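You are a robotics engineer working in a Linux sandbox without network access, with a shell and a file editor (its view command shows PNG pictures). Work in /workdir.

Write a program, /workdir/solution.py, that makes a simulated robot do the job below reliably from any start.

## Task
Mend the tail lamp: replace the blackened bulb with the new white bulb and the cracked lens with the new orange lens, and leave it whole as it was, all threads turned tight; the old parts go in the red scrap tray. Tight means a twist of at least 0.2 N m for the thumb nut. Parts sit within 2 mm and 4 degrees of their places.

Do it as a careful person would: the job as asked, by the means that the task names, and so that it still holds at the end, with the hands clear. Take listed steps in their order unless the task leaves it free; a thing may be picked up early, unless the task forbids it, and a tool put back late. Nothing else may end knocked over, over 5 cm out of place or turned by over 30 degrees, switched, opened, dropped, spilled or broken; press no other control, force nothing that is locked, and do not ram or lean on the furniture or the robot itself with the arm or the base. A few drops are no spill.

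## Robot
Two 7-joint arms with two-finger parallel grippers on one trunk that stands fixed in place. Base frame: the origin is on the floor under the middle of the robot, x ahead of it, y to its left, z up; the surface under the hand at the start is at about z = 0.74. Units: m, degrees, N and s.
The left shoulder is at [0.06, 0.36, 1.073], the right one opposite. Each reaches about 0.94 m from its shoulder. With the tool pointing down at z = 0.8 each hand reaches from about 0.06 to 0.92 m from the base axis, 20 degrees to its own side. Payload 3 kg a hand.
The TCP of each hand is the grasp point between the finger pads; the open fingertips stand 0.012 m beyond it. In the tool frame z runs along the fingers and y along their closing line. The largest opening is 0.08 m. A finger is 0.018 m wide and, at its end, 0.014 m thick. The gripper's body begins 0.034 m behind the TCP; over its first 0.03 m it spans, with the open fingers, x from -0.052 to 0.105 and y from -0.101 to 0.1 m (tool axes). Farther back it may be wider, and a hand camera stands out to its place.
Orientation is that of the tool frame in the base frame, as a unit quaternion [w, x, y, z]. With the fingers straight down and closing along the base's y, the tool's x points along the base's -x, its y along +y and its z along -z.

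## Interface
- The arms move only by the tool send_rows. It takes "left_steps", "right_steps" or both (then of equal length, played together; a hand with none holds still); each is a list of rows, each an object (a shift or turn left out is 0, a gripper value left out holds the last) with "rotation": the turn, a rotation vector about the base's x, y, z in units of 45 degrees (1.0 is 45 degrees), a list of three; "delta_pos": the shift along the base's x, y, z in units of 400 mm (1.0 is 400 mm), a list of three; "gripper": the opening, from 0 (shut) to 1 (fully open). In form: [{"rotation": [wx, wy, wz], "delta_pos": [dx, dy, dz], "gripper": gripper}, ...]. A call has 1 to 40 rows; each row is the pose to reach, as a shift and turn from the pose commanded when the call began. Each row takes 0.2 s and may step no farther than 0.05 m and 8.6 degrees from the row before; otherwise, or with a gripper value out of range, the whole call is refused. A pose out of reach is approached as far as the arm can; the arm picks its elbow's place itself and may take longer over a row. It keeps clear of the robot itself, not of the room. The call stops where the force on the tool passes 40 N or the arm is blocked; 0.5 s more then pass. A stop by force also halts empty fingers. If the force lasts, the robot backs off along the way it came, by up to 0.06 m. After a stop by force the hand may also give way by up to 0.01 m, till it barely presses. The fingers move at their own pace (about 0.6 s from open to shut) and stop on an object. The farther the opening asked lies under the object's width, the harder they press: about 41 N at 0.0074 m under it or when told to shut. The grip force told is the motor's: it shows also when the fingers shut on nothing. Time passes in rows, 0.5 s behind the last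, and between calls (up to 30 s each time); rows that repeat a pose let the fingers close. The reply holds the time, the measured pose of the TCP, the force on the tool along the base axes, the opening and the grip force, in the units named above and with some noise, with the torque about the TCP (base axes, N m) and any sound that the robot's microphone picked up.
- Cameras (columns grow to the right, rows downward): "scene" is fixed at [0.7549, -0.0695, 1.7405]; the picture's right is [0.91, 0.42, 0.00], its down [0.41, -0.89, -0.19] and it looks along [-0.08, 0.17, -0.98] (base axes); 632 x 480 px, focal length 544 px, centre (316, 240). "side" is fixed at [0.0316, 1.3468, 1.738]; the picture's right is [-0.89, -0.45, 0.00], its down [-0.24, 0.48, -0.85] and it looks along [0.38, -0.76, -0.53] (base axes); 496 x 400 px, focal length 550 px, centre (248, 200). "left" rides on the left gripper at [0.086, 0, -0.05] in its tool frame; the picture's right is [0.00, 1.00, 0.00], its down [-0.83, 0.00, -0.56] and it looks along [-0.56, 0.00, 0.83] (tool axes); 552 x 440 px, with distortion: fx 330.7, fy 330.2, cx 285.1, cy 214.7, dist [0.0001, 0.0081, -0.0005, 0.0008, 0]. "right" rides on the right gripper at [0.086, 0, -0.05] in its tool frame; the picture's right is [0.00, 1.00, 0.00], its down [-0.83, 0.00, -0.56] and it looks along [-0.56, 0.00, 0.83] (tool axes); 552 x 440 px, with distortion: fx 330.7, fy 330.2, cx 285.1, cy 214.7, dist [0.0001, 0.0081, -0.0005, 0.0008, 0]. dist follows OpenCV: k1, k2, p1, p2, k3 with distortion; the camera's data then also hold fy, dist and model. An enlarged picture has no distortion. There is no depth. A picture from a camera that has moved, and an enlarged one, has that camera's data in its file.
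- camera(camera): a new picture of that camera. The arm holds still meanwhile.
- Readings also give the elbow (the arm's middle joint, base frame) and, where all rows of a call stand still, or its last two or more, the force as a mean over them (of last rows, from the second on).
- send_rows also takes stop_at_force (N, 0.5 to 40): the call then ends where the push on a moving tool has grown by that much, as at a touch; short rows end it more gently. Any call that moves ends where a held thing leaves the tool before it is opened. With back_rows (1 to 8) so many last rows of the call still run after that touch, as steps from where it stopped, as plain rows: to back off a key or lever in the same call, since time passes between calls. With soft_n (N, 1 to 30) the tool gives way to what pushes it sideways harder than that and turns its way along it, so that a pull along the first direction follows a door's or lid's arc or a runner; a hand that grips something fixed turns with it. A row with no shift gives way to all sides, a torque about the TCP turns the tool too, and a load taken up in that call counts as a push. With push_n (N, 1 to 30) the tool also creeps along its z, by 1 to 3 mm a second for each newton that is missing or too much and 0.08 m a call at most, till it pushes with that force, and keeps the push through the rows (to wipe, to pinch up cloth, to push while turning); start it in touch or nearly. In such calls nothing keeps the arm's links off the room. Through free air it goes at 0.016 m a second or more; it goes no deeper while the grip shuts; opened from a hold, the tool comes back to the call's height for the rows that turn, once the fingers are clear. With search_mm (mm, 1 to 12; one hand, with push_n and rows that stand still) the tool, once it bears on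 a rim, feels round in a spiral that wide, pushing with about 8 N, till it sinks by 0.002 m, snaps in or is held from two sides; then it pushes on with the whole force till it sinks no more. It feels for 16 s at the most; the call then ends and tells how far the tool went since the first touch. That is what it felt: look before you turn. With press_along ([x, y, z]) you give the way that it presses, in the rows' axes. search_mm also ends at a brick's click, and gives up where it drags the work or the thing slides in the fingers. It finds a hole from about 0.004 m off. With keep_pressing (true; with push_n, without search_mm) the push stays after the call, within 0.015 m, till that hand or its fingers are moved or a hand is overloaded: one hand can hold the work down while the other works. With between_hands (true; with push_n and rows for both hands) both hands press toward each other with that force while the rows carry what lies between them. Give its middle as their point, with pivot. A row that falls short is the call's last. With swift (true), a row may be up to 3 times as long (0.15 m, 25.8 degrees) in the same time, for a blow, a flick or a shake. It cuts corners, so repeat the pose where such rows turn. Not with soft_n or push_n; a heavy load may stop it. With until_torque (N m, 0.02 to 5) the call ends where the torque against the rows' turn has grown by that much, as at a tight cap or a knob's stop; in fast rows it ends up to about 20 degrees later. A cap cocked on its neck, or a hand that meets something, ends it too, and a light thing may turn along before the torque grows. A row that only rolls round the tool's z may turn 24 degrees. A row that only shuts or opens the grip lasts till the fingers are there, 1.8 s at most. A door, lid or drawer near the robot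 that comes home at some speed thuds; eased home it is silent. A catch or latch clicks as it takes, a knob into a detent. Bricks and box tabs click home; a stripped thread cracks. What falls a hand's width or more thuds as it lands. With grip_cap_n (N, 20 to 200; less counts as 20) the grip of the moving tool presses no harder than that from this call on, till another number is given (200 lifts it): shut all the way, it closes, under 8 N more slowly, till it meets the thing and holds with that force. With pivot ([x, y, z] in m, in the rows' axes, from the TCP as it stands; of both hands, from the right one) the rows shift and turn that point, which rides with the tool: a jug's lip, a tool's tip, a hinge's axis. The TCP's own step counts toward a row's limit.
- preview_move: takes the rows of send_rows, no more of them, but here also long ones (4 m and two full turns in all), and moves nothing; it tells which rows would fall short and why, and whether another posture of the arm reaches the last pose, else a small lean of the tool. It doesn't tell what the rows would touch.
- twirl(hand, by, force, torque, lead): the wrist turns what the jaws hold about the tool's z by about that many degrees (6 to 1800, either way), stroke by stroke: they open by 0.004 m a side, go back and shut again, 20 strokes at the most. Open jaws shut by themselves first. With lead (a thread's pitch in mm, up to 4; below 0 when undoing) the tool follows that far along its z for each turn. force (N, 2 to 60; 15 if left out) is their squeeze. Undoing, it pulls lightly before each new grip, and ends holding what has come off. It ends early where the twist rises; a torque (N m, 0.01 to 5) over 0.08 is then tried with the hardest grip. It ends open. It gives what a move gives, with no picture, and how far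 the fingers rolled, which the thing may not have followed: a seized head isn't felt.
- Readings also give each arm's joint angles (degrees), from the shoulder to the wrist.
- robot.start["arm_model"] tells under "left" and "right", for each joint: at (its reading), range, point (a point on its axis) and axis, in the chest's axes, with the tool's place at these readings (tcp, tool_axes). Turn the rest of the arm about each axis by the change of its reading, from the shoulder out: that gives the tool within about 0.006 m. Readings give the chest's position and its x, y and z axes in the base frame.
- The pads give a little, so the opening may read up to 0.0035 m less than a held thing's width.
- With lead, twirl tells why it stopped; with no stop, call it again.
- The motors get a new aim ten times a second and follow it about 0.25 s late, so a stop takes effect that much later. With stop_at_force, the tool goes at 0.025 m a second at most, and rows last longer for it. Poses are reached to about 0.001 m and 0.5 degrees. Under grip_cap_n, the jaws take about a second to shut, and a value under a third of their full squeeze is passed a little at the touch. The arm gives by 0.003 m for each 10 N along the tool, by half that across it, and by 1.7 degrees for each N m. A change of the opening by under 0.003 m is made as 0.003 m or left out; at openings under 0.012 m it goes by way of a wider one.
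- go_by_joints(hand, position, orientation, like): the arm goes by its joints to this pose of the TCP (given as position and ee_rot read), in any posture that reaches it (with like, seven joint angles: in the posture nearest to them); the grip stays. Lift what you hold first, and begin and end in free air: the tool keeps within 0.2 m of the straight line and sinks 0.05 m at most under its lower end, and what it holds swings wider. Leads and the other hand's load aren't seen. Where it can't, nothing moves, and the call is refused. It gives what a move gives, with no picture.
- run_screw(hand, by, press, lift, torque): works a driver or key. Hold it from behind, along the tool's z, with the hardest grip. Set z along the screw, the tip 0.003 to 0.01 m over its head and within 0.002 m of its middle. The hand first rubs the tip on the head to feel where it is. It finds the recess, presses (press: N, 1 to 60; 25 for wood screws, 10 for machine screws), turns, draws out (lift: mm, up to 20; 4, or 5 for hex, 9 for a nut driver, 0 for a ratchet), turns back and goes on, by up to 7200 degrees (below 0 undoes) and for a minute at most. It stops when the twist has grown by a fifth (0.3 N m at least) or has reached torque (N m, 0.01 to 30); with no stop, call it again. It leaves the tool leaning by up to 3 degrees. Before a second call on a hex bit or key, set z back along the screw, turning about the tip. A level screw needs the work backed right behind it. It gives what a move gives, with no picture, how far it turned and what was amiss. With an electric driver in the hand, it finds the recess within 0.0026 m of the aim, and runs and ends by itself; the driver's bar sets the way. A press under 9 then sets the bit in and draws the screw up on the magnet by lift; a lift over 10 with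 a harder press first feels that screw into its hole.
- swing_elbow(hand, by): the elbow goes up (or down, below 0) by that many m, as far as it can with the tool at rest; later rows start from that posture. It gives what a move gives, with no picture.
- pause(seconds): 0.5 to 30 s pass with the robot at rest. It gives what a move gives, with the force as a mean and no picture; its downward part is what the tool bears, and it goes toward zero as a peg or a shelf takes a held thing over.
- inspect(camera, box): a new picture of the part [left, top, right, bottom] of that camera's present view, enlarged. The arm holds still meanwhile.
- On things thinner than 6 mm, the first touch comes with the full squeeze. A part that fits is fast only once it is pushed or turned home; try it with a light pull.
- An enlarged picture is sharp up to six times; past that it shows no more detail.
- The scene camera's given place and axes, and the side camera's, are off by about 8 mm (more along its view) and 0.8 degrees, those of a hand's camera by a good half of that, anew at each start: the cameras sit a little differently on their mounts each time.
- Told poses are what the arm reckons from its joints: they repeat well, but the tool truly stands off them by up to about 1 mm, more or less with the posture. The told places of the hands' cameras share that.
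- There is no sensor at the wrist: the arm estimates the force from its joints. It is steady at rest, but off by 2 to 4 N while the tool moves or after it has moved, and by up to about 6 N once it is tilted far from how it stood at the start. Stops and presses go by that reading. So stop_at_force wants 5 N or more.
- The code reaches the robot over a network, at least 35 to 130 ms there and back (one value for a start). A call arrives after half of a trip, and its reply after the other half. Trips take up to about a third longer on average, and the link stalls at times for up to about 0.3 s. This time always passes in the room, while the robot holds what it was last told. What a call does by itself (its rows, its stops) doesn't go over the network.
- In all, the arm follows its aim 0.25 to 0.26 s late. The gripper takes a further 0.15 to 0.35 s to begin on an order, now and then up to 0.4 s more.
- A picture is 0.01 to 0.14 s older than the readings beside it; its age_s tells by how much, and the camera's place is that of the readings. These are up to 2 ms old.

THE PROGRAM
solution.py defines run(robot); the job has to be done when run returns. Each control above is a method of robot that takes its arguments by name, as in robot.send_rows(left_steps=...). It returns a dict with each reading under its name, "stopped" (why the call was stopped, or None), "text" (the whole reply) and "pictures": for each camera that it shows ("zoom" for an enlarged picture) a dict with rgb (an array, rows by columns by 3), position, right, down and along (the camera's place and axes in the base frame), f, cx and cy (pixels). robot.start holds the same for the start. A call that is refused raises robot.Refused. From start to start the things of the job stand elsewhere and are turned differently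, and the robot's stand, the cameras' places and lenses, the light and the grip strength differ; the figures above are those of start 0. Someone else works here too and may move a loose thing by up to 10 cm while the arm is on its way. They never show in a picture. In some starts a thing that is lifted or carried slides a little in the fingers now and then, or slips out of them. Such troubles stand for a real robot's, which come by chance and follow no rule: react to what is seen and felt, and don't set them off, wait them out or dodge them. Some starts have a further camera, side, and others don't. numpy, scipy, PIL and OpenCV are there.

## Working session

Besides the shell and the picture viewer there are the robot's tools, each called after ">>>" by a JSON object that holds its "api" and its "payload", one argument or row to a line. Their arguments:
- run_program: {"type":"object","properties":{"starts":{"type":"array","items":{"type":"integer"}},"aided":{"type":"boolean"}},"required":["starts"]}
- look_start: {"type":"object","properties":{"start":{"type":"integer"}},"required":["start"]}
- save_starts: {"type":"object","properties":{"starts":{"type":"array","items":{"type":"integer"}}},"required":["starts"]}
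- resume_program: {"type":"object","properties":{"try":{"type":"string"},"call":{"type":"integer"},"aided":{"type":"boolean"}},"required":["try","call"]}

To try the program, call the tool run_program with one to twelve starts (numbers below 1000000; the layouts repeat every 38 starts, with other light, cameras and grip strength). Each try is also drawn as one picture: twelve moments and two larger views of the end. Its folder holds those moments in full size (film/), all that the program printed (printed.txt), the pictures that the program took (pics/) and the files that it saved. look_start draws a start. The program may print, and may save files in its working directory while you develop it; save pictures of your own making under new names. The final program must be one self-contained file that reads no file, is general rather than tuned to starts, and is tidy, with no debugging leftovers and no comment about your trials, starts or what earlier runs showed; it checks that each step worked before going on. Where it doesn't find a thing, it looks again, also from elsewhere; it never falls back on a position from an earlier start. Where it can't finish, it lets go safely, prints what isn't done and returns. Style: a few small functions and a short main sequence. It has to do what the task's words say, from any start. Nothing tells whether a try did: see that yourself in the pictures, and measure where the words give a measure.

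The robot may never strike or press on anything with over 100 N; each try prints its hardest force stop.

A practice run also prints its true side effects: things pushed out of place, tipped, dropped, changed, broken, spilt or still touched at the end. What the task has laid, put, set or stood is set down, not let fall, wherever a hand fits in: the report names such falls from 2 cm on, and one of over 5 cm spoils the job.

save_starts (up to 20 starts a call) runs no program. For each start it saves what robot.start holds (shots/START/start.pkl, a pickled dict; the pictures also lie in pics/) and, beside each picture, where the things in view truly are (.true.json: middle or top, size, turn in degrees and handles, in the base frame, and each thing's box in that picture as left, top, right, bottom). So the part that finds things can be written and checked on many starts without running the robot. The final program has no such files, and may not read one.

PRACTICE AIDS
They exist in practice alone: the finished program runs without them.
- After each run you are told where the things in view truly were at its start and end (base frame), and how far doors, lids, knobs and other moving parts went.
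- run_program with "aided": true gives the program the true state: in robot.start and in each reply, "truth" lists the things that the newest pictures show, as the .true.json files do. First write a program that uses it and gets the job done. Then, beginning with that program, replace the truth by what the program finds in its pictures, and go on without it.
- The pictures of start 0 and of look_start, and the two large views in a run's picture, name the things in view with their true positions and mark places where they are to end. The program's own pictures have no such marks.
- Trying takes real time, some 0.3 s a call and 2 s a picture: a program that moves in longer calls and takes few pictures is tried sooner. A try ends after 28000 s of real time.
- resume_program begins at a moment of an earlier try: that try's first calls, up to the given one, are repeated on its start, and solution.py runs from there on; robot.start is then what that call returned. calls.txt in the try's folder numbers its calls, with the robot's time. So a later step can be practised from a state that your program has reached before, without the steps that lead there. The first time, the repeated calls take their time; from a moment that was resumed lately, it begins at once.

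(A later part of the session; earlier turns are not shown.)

```bash
cd /workdir && cat dev/p1.py dev/p2.py
```

```text
"""Mends the tail lamp: new bulb and new lens in, the old ones into the scrap tray."""
from contextlib import suppress
from dataclasses import dataclass, field
from itertools import product

import cv2
import numpy as np
from scipy import ndimage
from scipy.spatial.transform import Rotation

UP = np.array([0.0, 0.0, 1.0])
TABLE = 0.74
TABLE_RGB = np.array([96.0, 114.0, 130.0])
RING = 32


class Trouble(Exception):
    """A step didn't go as it should."""


# ---------------------------------------------------------------- geometry

def unit(degrees):
    return np.array([np.cos(np.radians(degrees)), np.sin(np.radians(degrees)), 0.0])


def heading(vector):
    return np.degrees(np.arctan2(vector[1], vector[0]))


def wrap(degrees):
    return (degrees + 180) % 360 - 180


def either_way(yaw, near):
    """This yaw or its opposite, whichever lies nearer."""
    return near + wrap(2 * (yaw - near)) / 2


def at(point, z):
    return np.array([point[0], point[1], z])


def apart(a, b):
    return np.hypot(a[0] - b[0], a[1] - b[1])


def turn(yaw, tilt=(0, 0, 0)):
    """A turn about the vertical, then a tilt (a level rotation vector), both in degrees."""
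    return Rotation.from_rotvec(tilt, degrees=True) * Rotation.from_euler("z", yaw, degrees=True)


def attitude(yaw, lean=0.0):
    """The tool pointing down and leaning toward the heading yaw; its camera is on the opposite side."""
    return Rotation.from_euler("yz", [180 - lean, yaw], degrees=True)


def placed(points, pose):
    """Points of a thing at its pose: x, y, z of its foot, yaw, tilt about x and about y."""
    return turn(pose[3], [*pose[4:], 0]).apply(points) + pose[:3]


def pose_at(point, yaw=0.0):
    return np.array([*point[:3], yaw, 0.0, 0.0])


def in_place(pose, goal, distance=0.012, angle=6):
    return apart(pose, goal) < distance and abs(wrap(pose[3] - goal[3])) < angle


def ring(radius, z, x=0.0, count=RING):
    angles = np.linspace(0, 2 * np.pi, count, endpoint=False)
    return np.c_[x + radius * np.cos(angles), radius * np.sin(angles), np.full(count, z)]


def disc(radius, z, x=0.0):
    return np.vstack([ring(radius, z, x, 12), ring(radius * 0.6, z, x, 8)])


def lathe(profile, x=0.0):
    return np.vstack([ring(radius, z, x) for radius, z in profile])


def slab(length, width, corner, *heights):
    arc = ring(corner, 0.0, count=24)[:7] + [length / 2 - corner, width / 2 - corner, 0]
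    rim = np.vstack([arc * [x, y, 1] for x in (1, -1) for y in (1, -1)])
    return np.vstack([rim + z * UP for z in heights])


def grid(xs, ys, zs):
    return np.stack(np.meshgrid(xs, ys, zs, indexing="ij"), -1).reshape(-1, 3)


def frame(length, width, z):
    xs, ys = np.linspace(-length / 2, length / 2, 9), np.linspace(-width / 2, width / 2, 5)
    return np.vstack([grid(xs, ys[[0, -1]], [z]), grid(xs[[0, -1]], ys[1:-1], [z])])


def subdivided(corners, step):
    """A way through these poses (x, y, z, yaw, lean) in steps that the arm accepts."""
    legs = [corners[:1]]
    for start, end in zip(corners, corners[1:]):
        count = max(np.linalg.norm((end - start)[:3]) / step, np.linalg.norm((end - start)[3:]) / 7.5)
        legs.append(np.linspace(start, end, int(np.ceil(count)) + 1)[1:])
    return np.vstack(legs)


# ---------------------------------------------------------------- seeing

def finger_solids(opening):
    """Both fingers as convex pieces in the tool frame."""
    sections = [(0.0125, -0.001, 0.0150), (-0.011, -0.001, 0.0165), (-0.012, 0.004, 0.0185), (-0.045, 0.012, 0.034)]
    cuts = [grid([-0.0105, 0.0105], [opening / 2 + inner, opening / 2 + outer], [z]) for z, inner, outer in sections]
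    return [np.vstack(cuts[k:k + 2]) * [1, side, 1] for side in (1, -1) for k in (0, 2)]


def colour_masks(rgb):
    hue, saturation, value = cv2.split(cv2.cvtColor(rgb / 255, cv2.COLOR_RGB2HSV))
    hue = wrap(hue)
    blueness = (rgb[..., 2] - rgb[..., 0]) / (rgb[..., 2] + rgb[..., 0] + 8)
    table = (blueness > 0.07) & (blueness < 0.27) & (abs(hue + 152) < 25) & (value > 0.16)
    warm = (hue > 17) & (hue < 65) & (saturation > 0.33)
    orange = warm & (hue < 34) & (saturation > 0.68)
    red = (abs(hue) < 15) & (saturation > 0.35)
    return {"table": table, "thing": ~table, "warm": warm, "cool": ~warm, "red": red, "not red": ~red,
            "orange": orange, "tan": warm & ~orange, "brass": warm & (hue > 37),
            "pale": (saturation < 0.17) & (value > 0.36) & ~table, "dark": (value < 0.3) & (saturation < 0.35) & ~table}


class View:
    """One picture of a hand's camera, undistorted and balanced on the table's colour."""

    def __init__(self, hand, picture, see_load=False):
        self.hand, self.tool, self.tcp = hand, hand.rot, hand.pos
        self.axes = np.array([picture["right"], picture["down"], picture["along"]], float)
        self.place = np.array(picture["position"], float)
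        self.focal = np.array([picture["f"], picture.get("fy", picture["f"])])
        self.centre = np.array([picture["cx"], picture["cy"]])
        matrix = np.vstack([np.c_[np.diag(self.focal), self.centre], UP])
        maps = cv2.initUndistortRectifyMap(matrix, np.array(picture.get("dist", [0.0] * 5)), None, matrix,
                                           picture["rgb"].shape[1::-1], cv2.CV_32FC1)
        rgb = cv2.remap(np.float32(picture["rgb"]), *maps, cv2.INTER_LINEAR, borderMode=cv2.BORDER_REPLICATE)
        if hand.gain is None:
            hand.gain = table_gain(rgb)
        rgb = cv2.GaussianBlur(np.float32(rgb * hand.gain), (0, 0), 0.8)
        self.shades = rgb @ np.float32([[0.2, 1, 0], [0.2, -1, 1], [0.2, 0, -1]])
        clear = np.ones(rgb.shape[:2], np.uint8)
        for solid in finger_solids(hand.opening) + ([] if see_load else hand.load_solids()):
            corners = self.pixels(self.tool.apply(solid) + self.tcp)
            cv2.fillConvexPoly(clear, cv2.convexHull(np.int32(corners)), 0)
        margin = 5 if hand.mount.any() else 35
        self.clear = np.pad(cv2.erode(clear, np.ones((margin, margin), np.uint8))[4:-4, 4:-4], 4) > 0
        self.colours = {name: mask & self.clear for name, mask in colour_masks(rgb).items()}

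    def pixels(self, points, mount=None):
        mount = self.hand.mount if mount is None else mount
        axes = Rotation.from_rotvec(mount[3:], degrees=True).as_matrix()
        local = ((points - self.place) @ self.axes.T - mount[:3]) @ axes
        return local[..., :2] / np.maximum(local[..., 2:], 0.005) * self.focal + self.centre

    def index(self, pixels):
        last = np.array(self.clear.shape[::-1]) - 1
        columns, rows = np.moveaxis(np.clip(np.rint(pixels), 0, last).astype(int), -1, 0)
        return rows, columns


def table_gain(rgb):
    middle = rgb[100:300, 100:450].reshape(-1, 3)
    blueness = (middle[:, 2] + 4) / (middle[:, 0] + 4)
    return TABLE_RGB / np.median(middle[blueness >= np.percentile(blueness, 50)], 0)


def share(views, colour, points):
    """How much of each set of points (last two axes) shows this colour; hidden points count little."""
    hits = seen = 0
    for view in views:
        index = view.index(view.pixels(points))
        hits, seen = hits + view.colours[colour][index].sum(-1), seen + view.clear[index].sum(-1)
    return hits / np.maximum(seen, 0.6 * points.shape[-2])


@dataclass(eq=False)
class Shape:
    """How a thing looks: colour marks to find it by, and convex solids with their layers to fit it by.

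    Least and sure are the shares of the marks and of the outline that have to match. Rest is the height of its
    origin over the table; tilt is how far it has tipped over, with its lower end toward its yaw."""
    round_marks: list
    solids: list
    turning_marks: list = ()
    period: int = 0
    least: float = 0.45
    sure: float = 0.55
    rest: float = 0.0
    tilt: float = 0.0

    @property
    def points(self):
        return np.vstack([np.zeros(3), *(points for points, _ in self.solids)])


def sifted(views, marks, spots, scores, least, yaw=0.0):
    for colour, points in marks:
        scores = scores * share(views, colour, spots[:, None] + turn(yaw).apply(points))
        spots, scores = spots[scores > least], scores[scores > least]
    return spots, scores


def find(views, shape, near=None, radius=0.13, floor=TABLE, taken=None):
    """The pose at which the shape's marks best match the pictures, away from a place that is taken; or None."""
    low, high = ([0.3, -0.5], [1.05, 0.75]) if near is None else (near[:2] - radius, near[:2] + radius)
    spots = grid(*(np.arange(a, b, 0.003) for a, b in zip(low, high)), [floor + shape.rest])
    if taken is not None:
        spots = spots[apart(spots.T, taken) > 0.018]
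    colour, points = shape.round_marks[0]
    spots = spots[share(views, colour, spots[:, None] + points[::7]) > 0]
    candidates = sifted(views, shape.round_marks, spots, 1.0, shape.least)
    best, pose = shape.least, None
    for yaw in range(0, shape.period + 1, 4):
        spots, scores = sifted(views, shape.turning_marks, *candidates, 0.95 * best, yaw)
        if len(spots) and scores.max() > best:
            best, top = scores.max(), spots[scores.argmax()]
            pose = pose_at(spots[(scores > 0.95 * best) & (np.linalg.norm(spots - top, axis=1) < 0.03)].mean(0), yaw)
    return pose


def outline(view, solids, pose, mount):
    """Points on the visible outlines of the solids, and the outlines' normals in the picture.

    A single ring is a face, which shows only from the side where it runs anticlockwise."""
    hulls = []
    for points, layer in solids:
        pixels = np.float32(view.pixels(placed(points, pose), mount))
        if len(points) != RING or cv2.contourArea(pixels, True) < 0:
            order = cv2.convexHull(pixels, returnPoints=False)[:, 0]
            hulls.append((points[order], pixels[order], layer))
    found, normals = [], []
    for points, pixels, layer in hulls:
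        sides = np.roll(pixels, -1, 0) - pixels
        lengths = np.linalg.norm(sides, axis=1) + 1e-9
        ends = np.r_[0, np.cumsum(lengths)]
        stations = np.interp(np.arange(0, ends[-1] - 0.01, max(4, ends[-1] / 400)), ends, np.arange(len(ends)))
        k, part = stations.astype(int), stations[:, None] % 1
        samples = points[k] + part * (np.roll(points, -1, 0) - points)[k]
        spots = view.pixels(placed(samples, pose), mount)
        keep = view.clear[view.index(spots)]
        for other_points, other, other_layer in hulls:
            if other_points is not points and other_layer >= layer:
                keep &= ~covered(other, spots)
        found.append(samples[keep])
        normals.append((sides[:, ::-1] * [1, -1] / lengths[:, None])[k][keep])
    return np.vstack(found), np.vstack(normals)


def covered(hull, spots, margin=2.0):
    sides = np.roll(hull, -1, 0) - hull
    outward = sides[:, ::-1] * [1, -1] / (np.linalg.norm(sides, axis=1, keepdims=True) + 1e-9)
    return (spots @ outward.T - (hull * outward).sum(1) < margin).all(1)


def edges(view, spots, normals, reach):
    """The clearest colour edge within reach pixels along each normal, and how clear it is."""
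    steps = np.arange(-reach - 1, reach + 1.1, 0.5)
    lines = np.float32(spots[:, None] + normals[:, None] * steps[:, None])
    shades = cv2.remap(view.shades, lines[..., 0], lines[..., 1], cv2.INTER_LINEAR, borderMode=cv2.BORDER_REPLICATE)
    slope = np.linalg.norm(shades[:, 2:] - shades[:, :-2], axis=2) * view.clear[view.index(lines[:, 1:-1])]
    before, middle, after, steps = slope[:, :-2], slope[:, 1:-1], slope[:, 2:], steps[2:-2]
    peaks = middle * (middle >= before) * (middle > after) * (before * after > 0)
    pick = np.arange(len(spots)), (peaks * np.exp(-(steps / reach) ** 2)).argmax(1)
    offset = steps[pick[1]] + 0.25 * (after - before)[pick] / np.maximum((2 * middle - before - after)[pick], 1e-3)
    return spots + normals * np.clip(offset, -reach, reach)[:, None], np.clip((peaks[pick] - 1.5) / 5, 0, 1)


def fit(views, solids, pose, slack, mount_slack=(0,) * 6, reaches=(12, 8, 5, 3, 2, 2)):
    """Moves the pose, and the camera's mount if allowed, till the outlines lie on edges.

    Returns the pose, the mount and the share of the outline that found an edge."""
    start = np.r_[pose, views[0].hand.mount]
    slack = np.r_[slack, mount_slack]
    basis = np.diag(slack)[slack > 0]
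    moved, matched = np.zeros(len(basis)), 0.0
    for reach in reaches:
        now, pairs = start + moved @ basis, []
        for view in views:
            points, normals = outline(view, solids, now[:6], now[6:])
            if len(points):
                pairs.append((view, points, normals,
                              *edges(view, view.pixels(placed(points, now[:6]), now[6:]), normals, reach)))
        if sum(len(pair[1]) for pair in pairs) < 12:
            break
        clarity = np.concatenate([pair[4] for pair in pairs])

        def misses(change):
            state = start + change @ basis
            return np.concatenate([((view.pixels(placed(points, state[:6]), state[6:]) - found) * normals).sum(1)
                                   for view, points, normals, found, _ in pairs])

        miss = misses(moved)
        slopes = np.array([misses(moved + 0.01 * step) - miss for step in np.eye(len(basis))]).T / 0.01
        step = np.zeros(len(basis))
        for _ in range(6):
            weights = 0.2 * clarity / (1 + ((miss + slopes @ step) / (0.35 * reach)) ** 2)
            step = -np.linalg.solve(slopes.T * weights @ slopes + np.eye(len(basis)), slopes.T * weights @ miss + moved)
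        moved = moved + step
        matched = np.mean((abs(miss + slopes @ step) < 1.2) & (clarity > 0.3))
    result = start + moved @ basis
    return result[:6], result[6:], matched


def best_fit(views, shape, pose):
    """Fits from the pose, and from round it while that doesn't match well; returns the best pose and its match."""
    slack = [0.004, 0.004, 0, 6 * bool(shape.period), 0, 0]
    starts = [pose] + [pose + pose_at(0.004 * unit(angle)) for angle in range(0, 360, 90)]
    if shape.period and not shape.turning_marks:
        tries = [fit(views, shape.solids, pose_at(pose, yaw), [0.006, 0.006, 0, 20, 0, 0], reaches=(24, 16, 8, 5, 3, 2))
                 for yaw in range(0, 360, 30)]
        starts = [max(tries, key=lambda result: result[2])[0]]
    best = pose, 0.0
    for reaches in ((12, 8, 5, 3, 2, 2), (6, 4, 3, 2, 2)):
        for start in starts:
            if best[1] < 0.8:
                fine, _, matched = fit(views, shape.solids, start, slack, reaches=reaches)
                best = (fine, matched) if matched > best[1] + 0.03 else best
        starts = [best[0] + pose_at(0.003 * unit(angle)) for angle in range(0, 360, 45)]
    return best
```

```bash
cd /workdir && cat dev/p4.py
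```

```text
# ---------------------------------------------------------------- the bench

SURVEY = {"left": [(0.58, 0.45, -20), (0.68, 0.33, -10), (0.56, 0.12, -22)],
          "right": [(0.62, -0.08, -10), (0.58, -0.35, -20)]}
LOW = 0.045
TIP_FROM = 25.0
# Holds on the bezel, by its sides or by a web between its holes: place along it, angle to it, width, opening.
BEZEL_HOLDS = [*product((0.0, -0.05, 0.05), (0, 180), [0.0565], [0.075]),
               *product((-0.031, 0.031), (-90, 90), [0.016], [0.044])]


def ranked(yaws, lean, costs):
    """Stances with their costs, the first yaw being the best."""
    return {(yaw, lean): costs + 0.01 * rank for rank, yaw in enumerate(yaws)}


class Bench:
    """What is known of the things on the table, and how the hands find, take and lay them."""

    def __init__(self, robot):
        readings = dict(robot.start)
        self.hands = self.left, self.right = Hand(robot, "left", readings), Hand(robot, "right", readings)
        self.left.other, self.right.other = self.right, self.left
        self.room, self.reserved, self.rounds, self.tried = Room(), False, 0, []
        self.lamp = self.lamp_home = self.work_place = None
        self.tray = Part("scrap tray", [TRAY])
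        self.nuts = [Part("thumb nut", NUTS, 0.0242, 0.0145, (x, 0, BEZEL_TOP), "lamp") for x in (-STUD, STUD)]
        self.bezel = Part("bezel", [BEZEL], 0.0565, 0.0138, (0, 0, FACE), "lamp")
        self.old_lens = Part("cracked lens", lens_shapes("tan"), 0.0438, 0.025, (SOCKET, 0, LENS_SEAT), "lamp")
        self.new_lens = Part("new lens", lens_shapes("orange"), 0.0438, 0.025, (SOCKET, 0, LENS_SEAT))
        self.old_bulb = Part("blackened bulb", bulb_shapes("dark", 0.66), 0.024, 0.006, (SOCKET, 0, 0.037), "lamp")
        self.new_bulb = Part("new bulb", bulb_shapes("pale", 0.52), 0.024, 0.006, (SOCKET, 0, 0.037))
        self.parts = [*self.nuts, self.bezel, self.old_lens, self.new_lens, self.old_bulb, self.new_bulb]
        self.old_parts, self.bulbs = (self.old_lens, self.old_bulb), (self.old_bulb, self.new_bulb)
        for one, other in (self.nuts, self.bulbs, (self.old_lens, self.new_lens)):
            one.twin, other.twin = other, one

    def nearer_hand(self, point):
        return self.right if apart(point, self.right.shoulder) < apart(point, self.left.shoulder) + 0.05 else self.left

    def user(self, part):
        return self.nearer_hand(self.tray.pose) if part in self.old_parts else self.left

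    def on_lamp(self, x, y=0.0, z=0.0):
        return placed(np.array([x, y, z]), self.lamp)

    def seat_of(self, part):
        return pose_at(self.on_lamp(*part.seat), self.lamp[3])

    def lamp_solids(self):
        """The lamp as it should look now, its round parts first."""
        closed = self.bezel.place == "lamp"
        dome = [(0.023, BEZEL_TOP) if closed else (0.022, FACE)] + [(r, z + LENS_SEAT) for r, z in LENS_DOME]
        lenses = [0, -SOCKET] + [SOCKET] * ("lamp" in (self.old_lens.place, self.new_lens.place))
        solids = [(lathe(dome, x), 3) for x in lenses]
        for nut in self.nuts:
            stud = lathe([(0.0028, BEZEL_TOP if closed else FACE), (0.0028, 0.052)], nut.seat[0])
            solids.append((NUT_HEAD + nut.seat if nut.place == "lamp" else stud, 3))
        if closed:
            solids.append((BEZEL.solids[0][0] + FACE * UP, 1))
        else:
            solids += [(ring(0.0268, FACE, x), 1) for x in LENSES]
            if len(lenses) == 2 and "lamp" in (self.old_bulb.place, self.new_bulb.place):
                solids.append((GLOBE + self.new_bulb.seat, 3))
        return solids + [(slab(0.248, 0.064, 0.01, FACE), 0)]

    def heights(self, *ignored):
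        """The height of everything on the table but the ignored things, grown by a margin."""
        room = self.room
        things = [(part, part.outline(), part.shape.points[:, 2].max() + part.shape.rest)
                  for part in [self.tray, *self.parts] if part.pose is not None and part.place in ("table", "tray")]
        things += [] if self.lamp is None else [("lamp", placed(LAMP_FOOT, self.lamp), LENS_TOP)]
        known = np.any([room.under(points, 0.012) for _, points, _ in things], 0) if things else np.False_
        heights = np.maximum(LOW * (~room.bare & ~known & (room.inland > 0.005)), room.leaflet(known))
        for thing, points, height in things:
            if thing not in ignored:
                heights[room.under(points)] = max(height, 0.02)
                if thing is self.tray:
                    heights[room.under(placed(frame(0.14, 0.1, 0), thing.pose))] = 0.0
        return ndimage.maximum_filter(heights, 3)

    def relief(self):
        """The heights of the lamp's face, lenses and studs."""
        return np.max([self.room.under(placed(points, self.lamp), 0.008) * points[:, 2].max()
                       for points, _ in self.lamp_solids()], 0)

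    # ------------------------------------------------------------ getting about

    def travel(self, hand, point, yaw, lean=0.0, opening=None):
        """Goes to a pose or just above it, rising only as far as what lies on the way demands."""
        hand.other.retire()
        if hand.askew > 70 and hand.load is None:
            hand.retire()
        points = np.vstack([hand_points(max(hand.opening, opening or 0)), *hand.load_solids(1.0)])
        heights = np.maximum(ndimage.maximum_filter(self.heights(), 5), LOW - 0.008)
        way = hand.way(point, yaw, lean, 0.03)
        lifts = [self.room.depths(heights, attitude(*row[3:]).apply(points) + row[:3]).max() + 0.011 for row in way]
        high = way + np.outer(ndimage.maximum_filter1d(np.maximum(lifts, 0), 3), [0, 0, 1, 0, 0])
        hand.follow(subdivided(np.vstack([way[0], high]), 0.045), opening)

    def cramp(self, hand, tcps, stance, points, heights):
        """How ill a stance suits each of these places: by misses, reach, what it would hit and what is near."""
        body = tcps[:, None] + attitude(*stance).apply(points)
        misses = sum(abs(wrap(stance[0] - yaw)) < 25 for yaw in hand.missed)
        return (0.3 * (misses + hand.strain(tcps, *stance)) + 20 * self.room.overlap(heights, body)
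                + 0.15 * np.tanh(4 * self.room.overlap(ndimage.maximum_filter(heights, 9), body)))

    def plan(self, hand, spots, stances, opening, heights):
        """Of these spots and stances, with their costs, the pair that is in reach and leaves the hand most room."""
        points = np.vstack([hand_points(opening), *(solid[::3] for solid in hand.load_solids(1.0))])
        choices = [(spots + hand.over_spot(attitude(*stance)), stance, cost) for stance, cost in stances.items()]
        totals = np.array([cost + self.cramp(hand, tcps, stance, points, heights) for tcps, stance, cost in choices])
        if not (totals < 4).any():
            raise Trouble(f"the {hand.name} hand finds no room or doesn't reach")
        choice, spot = np.unravel_index(totals.argmin(), totals.shape)
        return choices[choice][0][spot], *choices[choice][1]

    # ------------------------------------------------------------ looking

    def look(self, hand):
        view = View(hand, hand.picture())
        self.room.note([view])
        return view

    def look_round(self):
        """Pictures of the whole table, each time from other places."""
        views, aside = [], 0.05 * bool(self.rounds) * unit(137 * self.rounds)
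        self.rounds += 1
        for hand in self.hands:
            for x, y, lean in SURVEY[hand.name]:
                self.travel(hand, aside + [x, y, 1.12], 0.0, lean, 0.08)
                views.append(self.look(hand))
        return views

    def look_down(self, hand, point, yaw, height=0.92):
        self.travel(hand, hand.within_reach(at(point[:3] - 0.055 * unit(yaw), height)), yaw, opening=0.08)
        return self.look(hand)

    def find_lamp(self, views, near=None):
        """Takes the lamp's pose from the picture that it matches best."""
        roughs = [(view, find([view], LAMP, near, 0.16)) for view in views]
        fits = [fit([view], self.lamp_solids(), rough, [0.008, 0.008, 0, 4, 0, 0])
                for view, rough in roughs if rough is not None]
        pose, _, matched = max(fits, key=lambda result: result[2], default=(None, None, 0.0))
        if matched < 0.42:
            raise Trouble("the lamp isn't to be seen")
        self.lamp = pose

    def track(self, view):
        """Refines the lamp's pose; tells whether it was where it had been."""
        pose, _, matched = fit([view], self.lamp_solids(), self.lamp, [0.003, 0.003, 0, 1.5, 0, 0])
        found = matched > (0.45 if in_place(pose, self.lamp, 0.0015, 0.7) else 0.55)
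        if found:
            self.lamp = pose
        return found

    def see_lamp(self, hand):
        for wide in (False, True, True):
            view = self.look_down(hand, self.lamp, hand.along(self.lamp))
            if self.track(view):
                return view
            try:
                self.find_lamp(*((self.look_round(), None) if wide else ([view], self.lamp)))
            except Trouble:
                continue
        raise Trouble("the lamp doesn't look as it should")

    def calibrate(self, hand, others):
        """Finds how the hand's camera truly sits, from four sides of the lamp."""
        point = hand.within_reach(at(self.lamp, 0.92), 0.74)
        point[0] = min(point[0], 0.74)
        views = []
        for angle in (80, 0, -82, -164):
            self.travel(hand, point, hand.bearing(point) + angle * hand.side, opening=0.08)
            views.append(View(hand, hand.picture()))
        sightings = [pose for view in views if (pose := find([view], LAMP, self.lamp, 0.04)) is not None]
        pose = pose_at(np.mean(sightings or [self.lamp], 0), self.lamp[3])
        solids, mount_slack = self.lamp_solids(), [0.004] * 3 + [0.5] * 3
        pose, hand.mount, _ = fit(views, solids[:5], pose, [0.008, 0.008, 0, 3, 0, 0], mount_slack,
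                                  (24, 20, 16, 12, 8, 5, 3))
        pose, hand.mount, matched = fit(views + [view for view in others if view.hand is hand], solids, pose,
                                        [0.005, 0.005, 0, 3, 0, 0], mount_slack)
        if matched < 0.65:
            hand.mount = np.zeros(6)
            raise Trouble(f"the {hand.name} camera's pictures don't agree")
        self.lamp = pose
        return views

    def look_near(self, hand, part):
        """Looks for a part round the place where it was last; returns the picture that shows it, or None."""
        for angle in (0, -80 * hand.side):
            view = self.look_down(hand, part.pose, hand.bearing(part.pose) + angle, 0.95)
            if measure([view], part, part.pose, 0.02) or measure([view], part, part.pose, 0.2):
                return view
        return None

    def locate(self, hand, part):
        """Finds a part on the table: near its last place, or else from all over and then from close by."""
        if part.pose is not None and (view := self.look_near(hand, part)):
            return view
        before = part.place, part.pose, part.shape
        for far_view in self.look_round():
            if measure([far_view], part) and (view := self.look_near(self.nearer_hand(part.pose), part)):
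                return view
        part.place, part.pose, part.shape = before
        raise Trouble(f"the {part.name} isn't to be seen")

    def in_tray(self, part):
        """Looks into the tray for a part, and notes where it lies there."""
        view, (colour, marks) = self.locate(self.nearer_hand(self.tray.pose), self.tray), part.shape.round_marks[0]
        inside = grid(0.003 * np.arange(-22, 23), 0.003 * np.arange(-15, 16), [TRAY_FLOOR + min(part.shape.rest, 0.02)])
        spots = placed(inside, self.tray.pose)
        shares = share([view], colour, spots[:, None] + marks)
        if shares.max() > 0.38:
            part.place, part.pose = "tray", pose_at(spots[shares > 0.9 * shares.max()].mean(0))
        return shares.max() > 0.38

    def search_lamp(self, part):
        """Looks from two sides for a round part that has fallen on the lamp; returns the best match and its pose."""
        if apart(part.pose, self.lamp) > 0.16:
            return 0.0, None
        hand, shape, lowest = self.left, part.shapes[0], self.seat_of(part)[2]
        views = [self.look_down(hand, part.pose, hand.along(self.lamp) + angle, 0.9) for angle in (-50, 50)]
        (colour, marks), steps = shape.round_marks[0], 0.008 * np.arange(-4, 5)
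        spots, best = at(part.pose, lowest) + grid(steps, steps, [0.0, 0.01, 0.02]), (0.0, None)
        for spot in spots[share(views, colour, spots[:, None] + marks) > 0.4]:
            pose, _, matched = fit(views, shape.solids, pose_at(spot, self.lamp[3]), [0.004, 0.004, 0.004, 0, 3, 3])
            score = matched * share(views, colour, placed(marks, pose)) * (pose[2] > lowest - 0.005)
            if score > best[0]:
                best = score, np.r_[at(pose, max(pose[2], lowest)), pose[3:]]
        if best[0] and part in self.bulbs:
            colour, marks = part.shapes[1].turning_marks[0]
            best[1][3] = max(self.lamp[3] + np.arange(0, 360, 10),
                             key=lambda yaw: share(views, colour, placed(marks, pose_at(best[1], yaw))))
        return best

    def landings(self, views, last):
        """Where the fallen bezel may lie, each with the pictures to fit it by first: as seen, or leaning on a thing."""
        for view, height in product(views, (0.005, 0.025)):
            rough = find([view], FALLEN_BEZEL, last, 0.12, TABLE + height)
            for x in LENSES if rough is not None else ():
                yield [view], pose_at(placed([x, 0, 0], rough), either_way(rough[3], last[3]))
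        lamp = pose_at(self.lamp, either_way(self.lamp[3], last[3]))
        on_lamp = [(lamp, 0.0, FACE, 0), *((lamp, -0.0003 * roll, 0.047, roll) for roll in range(-45, 46, 15))]
        for foot, side, z, roll in [*on_lamp, *product([last], (0.0, -0.015, 0.015), (0.016, 0.055), (0, -35, 35))]:
            yield views, np.r_[placed([0, side, z], foot), foot[3], roll * unit(foot[3])[:2]]

    def search_askew(self, part):
        """Looks from two sides for the bezel, however it lies; returns the best match and its pose."""
        hand, slack, best = self.left, [0.01, 0.01, 0.01, 6, 8, 8], (0.0, None)
        views = [self.look_down(hand, part.pose, hand.along(self.lamp) + angle, 0.97) for angle in (-50, 50)]
        for first_views, pose in self.landings(views, part.pose):
            for seen in (first_views, views, views):
                pose, _, matched = fit(seen, BEZEL.solids, pose, slack, reaches=(24, 16, 12, 8, 5, 3, 2, 2))
                best = (matched, pose) if matched > best[0] and seen is views else best
            if best[0] > 0.9:
                break
        return best

    def observe(self, hand, part):
        """A close look at a part; tells whether it lies where it was thought to."""
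        if part.place == "astray":
            return True
        view, before, shape = self.look(hand), part.pose, part.shape
        if part.place == "lamp":
            if not self.track(view):
                self.see_lamp(hand)
            part.pose = self.seat_of(part)
        elif not (measure([view], part, before, 0.015) or measure([view], part, before)):
            self.locate(hand, part)
            return False
        return part.shape is shape and in_place(part.pose, before, 0.006, 12 if shape.period else 360)

    # ------------------------------------------------------------ taking and laying

    def grips(self, hand, part):
        """The stances in which a part may be gripped, with their costs; what has tipped over isn't gripped askew."""
        outward, directed = hand.bearing(part.pose) + 180, part.shape.period
        if part.place in ("lamp", "astray"):
            widest = 0 if part.place == "lamp" else 30 if part in self.bulbs else 90
            angles = range(-widest, widest + 1, 15)
            return {(hand.along(part.pose) + angle, 0.0): 0.001 * abs(angle) for angle in angles}
        if part is self.bezel:
            as_before = part.pose[3] + hand.along(self.lamp) - self.lamp[3]
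            return {(as_before, 0.0): 0.0, (as_before + 180, 0.0): 0.6}
        ahead = part.pose[3] if directed else hand.along(self.lamp)
        stances = {(ahead + angle, TIP_FROM): -0.4 for angle in range(0, 1 if directed else 360, 30) if part.lying}
        for angle in range(-180, 180, 10):
            askew, aside = abs(wrap(2 * angle)) / 2, wrap(ahead + angle - outward) * hand.side
            unsafe = 30 < askew < 80 if part in self.bulbs else askew > 15
            cost = 0.002 * askew + 2 * unsafe if directed else 0.0006 * abs(angle)
            for lean in (0, 15, 26, 36, 45, 54) if -25 < aside < 65 else (0,):
                stances[ahead + angle, -lean] = cost + 0.1 * (lean > 0) + 0.004 * lean
        return stances

    def reach_for(self, hand, part, stances=None, above=0.0):
        """Brings the open fingers round a part, following it if it has been moved; returns the stance."""
        if part.place == "lamp":
            part.pose = self.seat_of(part)
        opening = min(0.078, part.width + 0.018)
        for close_look in (True, True, True, False):
            heights = self.heights(part, "lamp" if part.place in ("lamp", "astray") else None)
            if part.place == "astray":
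                heights = np.maximum(heights, self.relief())
            spots, choices = part.pose[None, :3] + (part.grip + above) * UP, stances or self.grips(hand, part)
            point, yaw, lean = self.plan(hand, spots, choices, opening, heights)
            if part.lying and part in self.bulbs and abs(np.sin(np.radians(yaw - part.pose[3]))) > 0.6:
                opening = 0.075
                point, yaw, lean = self.plan(hand, spots, choices, opening, heights)
            self.travel(hand, point + 0.05 * UP, yaw, lean * (lean != TIP_FROM), opening)
            turned = yaw - part.pose[3]
            if (not close_look or self.observe(hand, part)) and apart(hand.pos, point) < 0.01:
                point = part.pose[:3] + (part.grip + above) * UP
                yaw = part.pose[3] + turned if part.shape.period else yaw
                self.lower(hand, point, yaw, lean, part.name)
                return yaw, lean
        raise Trouble(f"the hand doesn't get over the {part.name}")

    @staticmethod
    def lower(hand, point, yaw, lean, name):
        hand.missed.append(yaw)
        hand.settle(at(point, hand.pos[2]), yaw, lean)
        if hand.go(point + 0.002 * UP, yaw, lean, step=0.01, stop_at_force=8):
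            raise Trouble(f"the hand met something on its way to the {name}")
        if np.linalg.norm(hand.pos - point) > 0.006:
            raise Trouble(f"the hand doesn't reach the {name}")
        hand.go(point, yaw, lean)
        hand.missed.clear()

    def pick(self, hand, part):
        stance, place = self.reach_for(hand, part), part.place
        spare = 0.022 if part in self.bulbs else 0.01 if part.lying else 0.003
        hand.take(part, stance, 200 if part is self.bezel else 28, spare)
        start = hand.pos
        if place != "table" and (hand.shift(0.02 * UP, 0.004, stop_at_force=12)["stopped"] or hand.push < -8.5):
            hand.shift(start - hand.pos, 0.004)
            hand.load, part.place = None, place
            raise Trouble(f"the {part.name} doesn't come off")
        hand.shift(0.025 * UP)

    def set_down(self, hand, spots, stances, heights):
        part = hand.load
        point, yaw, lean = self.plan(hand, spots, stances, min(0.08, hand.opening + 0.016), heights)
        self.travel(hand, point + 0.02 * UP, yaw, lean)
        touched = hand.go(point + 0.008 * UP, yaw, lean, step=0.01, stop_at_force=6)
        if not touched and not hand.stands_at(point + 0.008 * UP, yaw, lean):
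            hand.missed.append(yaw)
            raise Trouble(f"the hand doesn't reach the place for the {part.name}")
        if hand.feel_for(point[2], 0.004, 0.012) > 0.014:
            self.room.bare &= ~self.room.under(point[None], 0.04)
            raise Trouble(f"something is in the way of the {part.name}")
        part.pose = pose_at(at(hand.pos + hand.rot.apply(hand.hang), spots[0, 2] + part.shape.rest),
                            part.pose[3] + yaw - hand.load_stance[0])
        part.place = "table"
        hand.missed.clear()
        hand.let_go()
        hand.back_off()

    def park(self, hand):
        """Lays the load on a free spot near by; what has tipped over is stood up, or else laid so that it can be."""
        part, (held_yaw, lean) = hand.load, hand.load_stance
        heights = np.maximum(self.heights(), LOW * self.reserved)
        spots, costs = self.free_spots(hand, heights, part.lying or part is self.new_bulb)
        if self.user(part) is not hand:
            costs += 3 * np.maximum(apart(spots.T, hand.other.shoulder) - 0.64, 0)
        yaws = (held_yaw if lean else hand.along(self.lamp)) + np.array([0, 25, -25, 50, -50, 80])
        stances, tipping = ranked(yaws, lean, costs), part.lying and lean == TIP_FROM
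        if tipping:
            stances = {(yaw, TIP_FROM - min(part.shape.tilt, 80)):
                       costs + 0.0004 * abs(yaw) + 0.015 * np.maximum(abs(hand.twist(spots, yaw)) - 105, 0)
                       for yaw in hand.side * np.arange(-15, -200, -30)}
        elif part.lying:
            stances = {(held_yaw + angle, lean): costs + 0.0006 * abs(angle) + self.cramp(
                hand, spots + 0.015 * UP, (part.pose[3] + angle, TIP_FROM), hand_points(0.06), heights)
                for angle in range(-180, 180, 30)}
        elif part is self.bezel:
            heights = np.maximum(heights, 0.02 * (self.room.inland < 0.01))
            if hand.load_width < part.width:
                stances = {(yaw + 90, 0.0): costs + self.cramp(hand, spots + part.grip * UP, (yaw, 0.0),
                                                               hand_points(0.075), heights) for yaw in yaws}
        self.set_down(hand, spots, stances, heights)
        if tipping:
            part.shape, part.pose[2] = part.shapes[0], TABLE + part.shapes[0].rest

    def free_spots(self, hand, heights, rolls):
        """Bare spots in easy reach, and their costs; what may roll wants more room round it and to the table's edge."""
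        room = self.room
        reach = np.linalg.norm((room.cells - hand.shoulder)[..., :2], axis=2)
        costs = (0.5 * np.linalg.norm((room.cells - hand.pos)[..., :2], axis=2) + np.maximum(reach - 0.64, 0)
                 + 3 * np.maximum(0.11 * rolls - room.CELL * ndimage.distance_transform_edt(heights == 0), 0)
                 + 4 * np.maximum(0.08 + 0.05 * rolls - room.inland, 0))
        inside = (ndimage.minimum_filter(room.bare, 11) & (reach > 0.36) & (reach < 0.73))[::3, ::3]
        return room.cells[::3, ::3][inside], costs[::3, ::3][inside]

    def hand_over(self, part):
        """What lies too far off for the hand that needs it is laid nearer by the other hand."""
        hand = self.user(part)
        if part.place == "table" and apart(part.pose, hand.shoulder) > max(0.72, apart(part.pose, hand.other.shoulder)):
            self.pick(hand.other, part)
            self.park(hand.other)

    def fetch(self, part):
        """Takes a part upright in the left hand; what lies far off or tipped over is first set down well."""
        self.hand_over(part)
        for _ in range(5):
            try:
                self.pick(self.left, part)
            except Trouble:
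                if part is self.bezel and part.place == "table":
                    part.lose(part.pose)
                raise
            if not part.lying and self.left.load_stance[1] == 0:
                return
            self.park(self.left)
        raise Trouble(f"the {part.name} can't be taken upright")

    def offer(self, part, entry):
        """Lowers a part toward its seat till it touches; returns where the TCP stands once it is seated."""
        hand = self.left
        self.see_lamp(hand)
        self.fetch(part)
        yaw = hand.along(self.lamp)
        aside = 0.08 * (part is self.bezel) * unit(yaw - 90)
        self.travel(hand, self.on_lamp(*part.seat) + aside - attitude(yaw).apply(hand.hang) + 0.03 * UP, yaw)
        picture, lamp = hand.picture(), self.lamp
        skew = hand.check_hold(picture)
        if not self.track(View(hand, picture)):
            raise Trouble("the lamp has been moved")
        if aside.any() and in_place(self.lamp, lamp, 0.004, 2):
            self.lamp = lamp
        yaw = hand.along(self.lamp) - skew
        point = self.on_lamp(*part.seat) - attitude(yaw).apply(hand.hang)
        self.travel(hand, point + 0.03 * UP, yaw)
        hand.settle(at(point, hand.pos[2]), yaw)
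        if not hand.go(point + (entry + 0.005) * UP, yaw, step=0.01, stop_at_force=6):
            hand.settle(point + (entry + 0.005) * UP, yaw)
            hand.touch_down(entry + 0.009)
        return point

    def feel_in(self, part, entry):
        """Offers a round part, and feels for its way in if it bears on a rim; returns how far over its seat it is."""
        hand, point = self.left, self.offer(part, entry)
        if hand.pos[2] - point[2] > entry - 0.0035:
            hand.send([(np.zeros(3), np.zeros(3), None)] * 3, push_n=8, search_mm=4)
        return hand.pos[2] - point[2]

    def release(self, part):
        part.place, part.shape = "lamp", part.shapes[0]
        self.left.let_go()
        self.left.back_off()

    def feel_seated(self, part):
        """Touches the top of a part in the lamp, to be sure that it is there and all the way down."""
        hand, seat = self.left, self.seat_of(part)
        top = at(seat, placed(part.shape.points, seat)[:, 2].max() + FINGERTIP)
        hand.grip(0.0, grip_cap_n=20)
        hand.settle(at(top, hand.pos[2]), hand.along(self.lamp))
        hand.go(top + 0.016 * UP, hand.along(self.lamp))
        over = hand.feel_for(top[2], 0.0022)
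        hand.shift(0.03 * UP)
        if over < -0.005:
            part.lose(seat)
        if not -0.005 < over < 0.0022:
            raise Trouble(f"the {part.name} doesn't sit in its place")

    def free_hands(self):
        """A load is laid down, anything else is let go."""
        for hand in reversed(self.hands):
            if hand.load is None:
                hand.let_go()
            if hand.pos[2] < 0.87:
                hand.back_off()
        for hand in self.hands:
            if hand.load:
                self.park(hand)

    def best_hold(self, hand, part):
        """The hold on the fallen bezel that leaves the hand most room and has been tried least."""
        heights, costs = np.maximum(self.heights(part, "lamp"), self.relief()), {}
        for hold in BEZEL_HOLDS:
            x, angle, _, opening = hold
            upright, tcps = attitude(part.pose[3] + angle), placed([[x, 0, part.grip]], part.pose)
            points = (upright.inv() * turn(0, [*part.pose[4:], 0]) * upright).apply(hand_points(opening))
            costs[hold] = abs(x) + self.cramp(hand, tcps, (part.pose[3] + angle, 0.0), points, heights)[0]
        self.tried.append(min(costs, key=lambda hold: np.tanh(costs[hold]) + 0.7 * self.tried.count(hold)))
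        return self.tried[-1]

    def pick_askew(self, hand, part):
        """Takes the fallen bezel as it lies, and turns it level as it rises."""
        (x, angle, width, opening), tilt = self.best_hold(hand, part), np.r_[part.pose[4:], 0]
        point, yaw = placed([x, 0, part.grip], part.pose), part.pose[3] + angle
        over = placed([x, 0, part.grip + 0.05], part.pose)
        self.travel(hand, over, yaw, opening=opening)
        hand.settle(over, yaw)
        hand.shift(over - hand.pos, spin=tilt)
        if hand.shift(point - hand.pos, 0.01, stop_at_force=8)["stopped"] and hand.pos[2] > point[2] + 0.003:
            raise Trouble(f"the hand met something on its way to the {part.name}")
        hand.clasp(part.name, width, 200)
        for rise, spin in ((part.outline()[:, 2].max() - point[2] + 0.01, -tilt), (0.025, np.zeros(3))):
            if hand.shift(rise * UP, 0.003, spin=spin, stop_at_force=12)["stopped"]:
                raise Trouble(f"the {part.name} doesn't come off")
        part.pose = pose_at(hand.pos - turn(part.pose[3]).apply([x, 0, part.grip]), part.pose[3])
        hand.carry(part, (yaw, 0.0), width)
        self.tried.clear()

    def retrieve(self, part):
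        """Looks for a fallen part on the lamp, in the tray and on the table; what lies badly is laid well."""
        part.lose(part.pose)
        search, least, sure = (self.search_askew, 0.62, 0.62) if part is self.bezel else (self.search_lamp, 0.36, 0.45)
        score, pose = search(part)
        if score < sure:
            if part in self.old_parts and apart(part.pose, self.tray.pose) < 0.15 and self.in_tray(part):
                return
            with suppress(Trouble):
                self.locate(self.nearer_hand(part.pose), part)
                return
        if score < least:
            raise Trouble(f"the {part.name} has fallen and isn't to be seen")
        part.place, part.pose, part.shape = "astray", pose, part.shapes[0]
        on_its_stud = part in self.nuts and apart(pose, self.seat_of(part)) < 0.005
        if not on_its_stud and part not in self.old_parts:
            hand = self.left if apart(pose, self.left.shoulder) < 0.78 else self.right
            (self.pick_askew if part is self.bezel else self.pick)(hand, part)
            self.park(hand)

    def recover(self):
        self.free_hands()
        for part in self.parts:
            if part.place in ("lost", "astray"):
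                self.retrieve(part)
```

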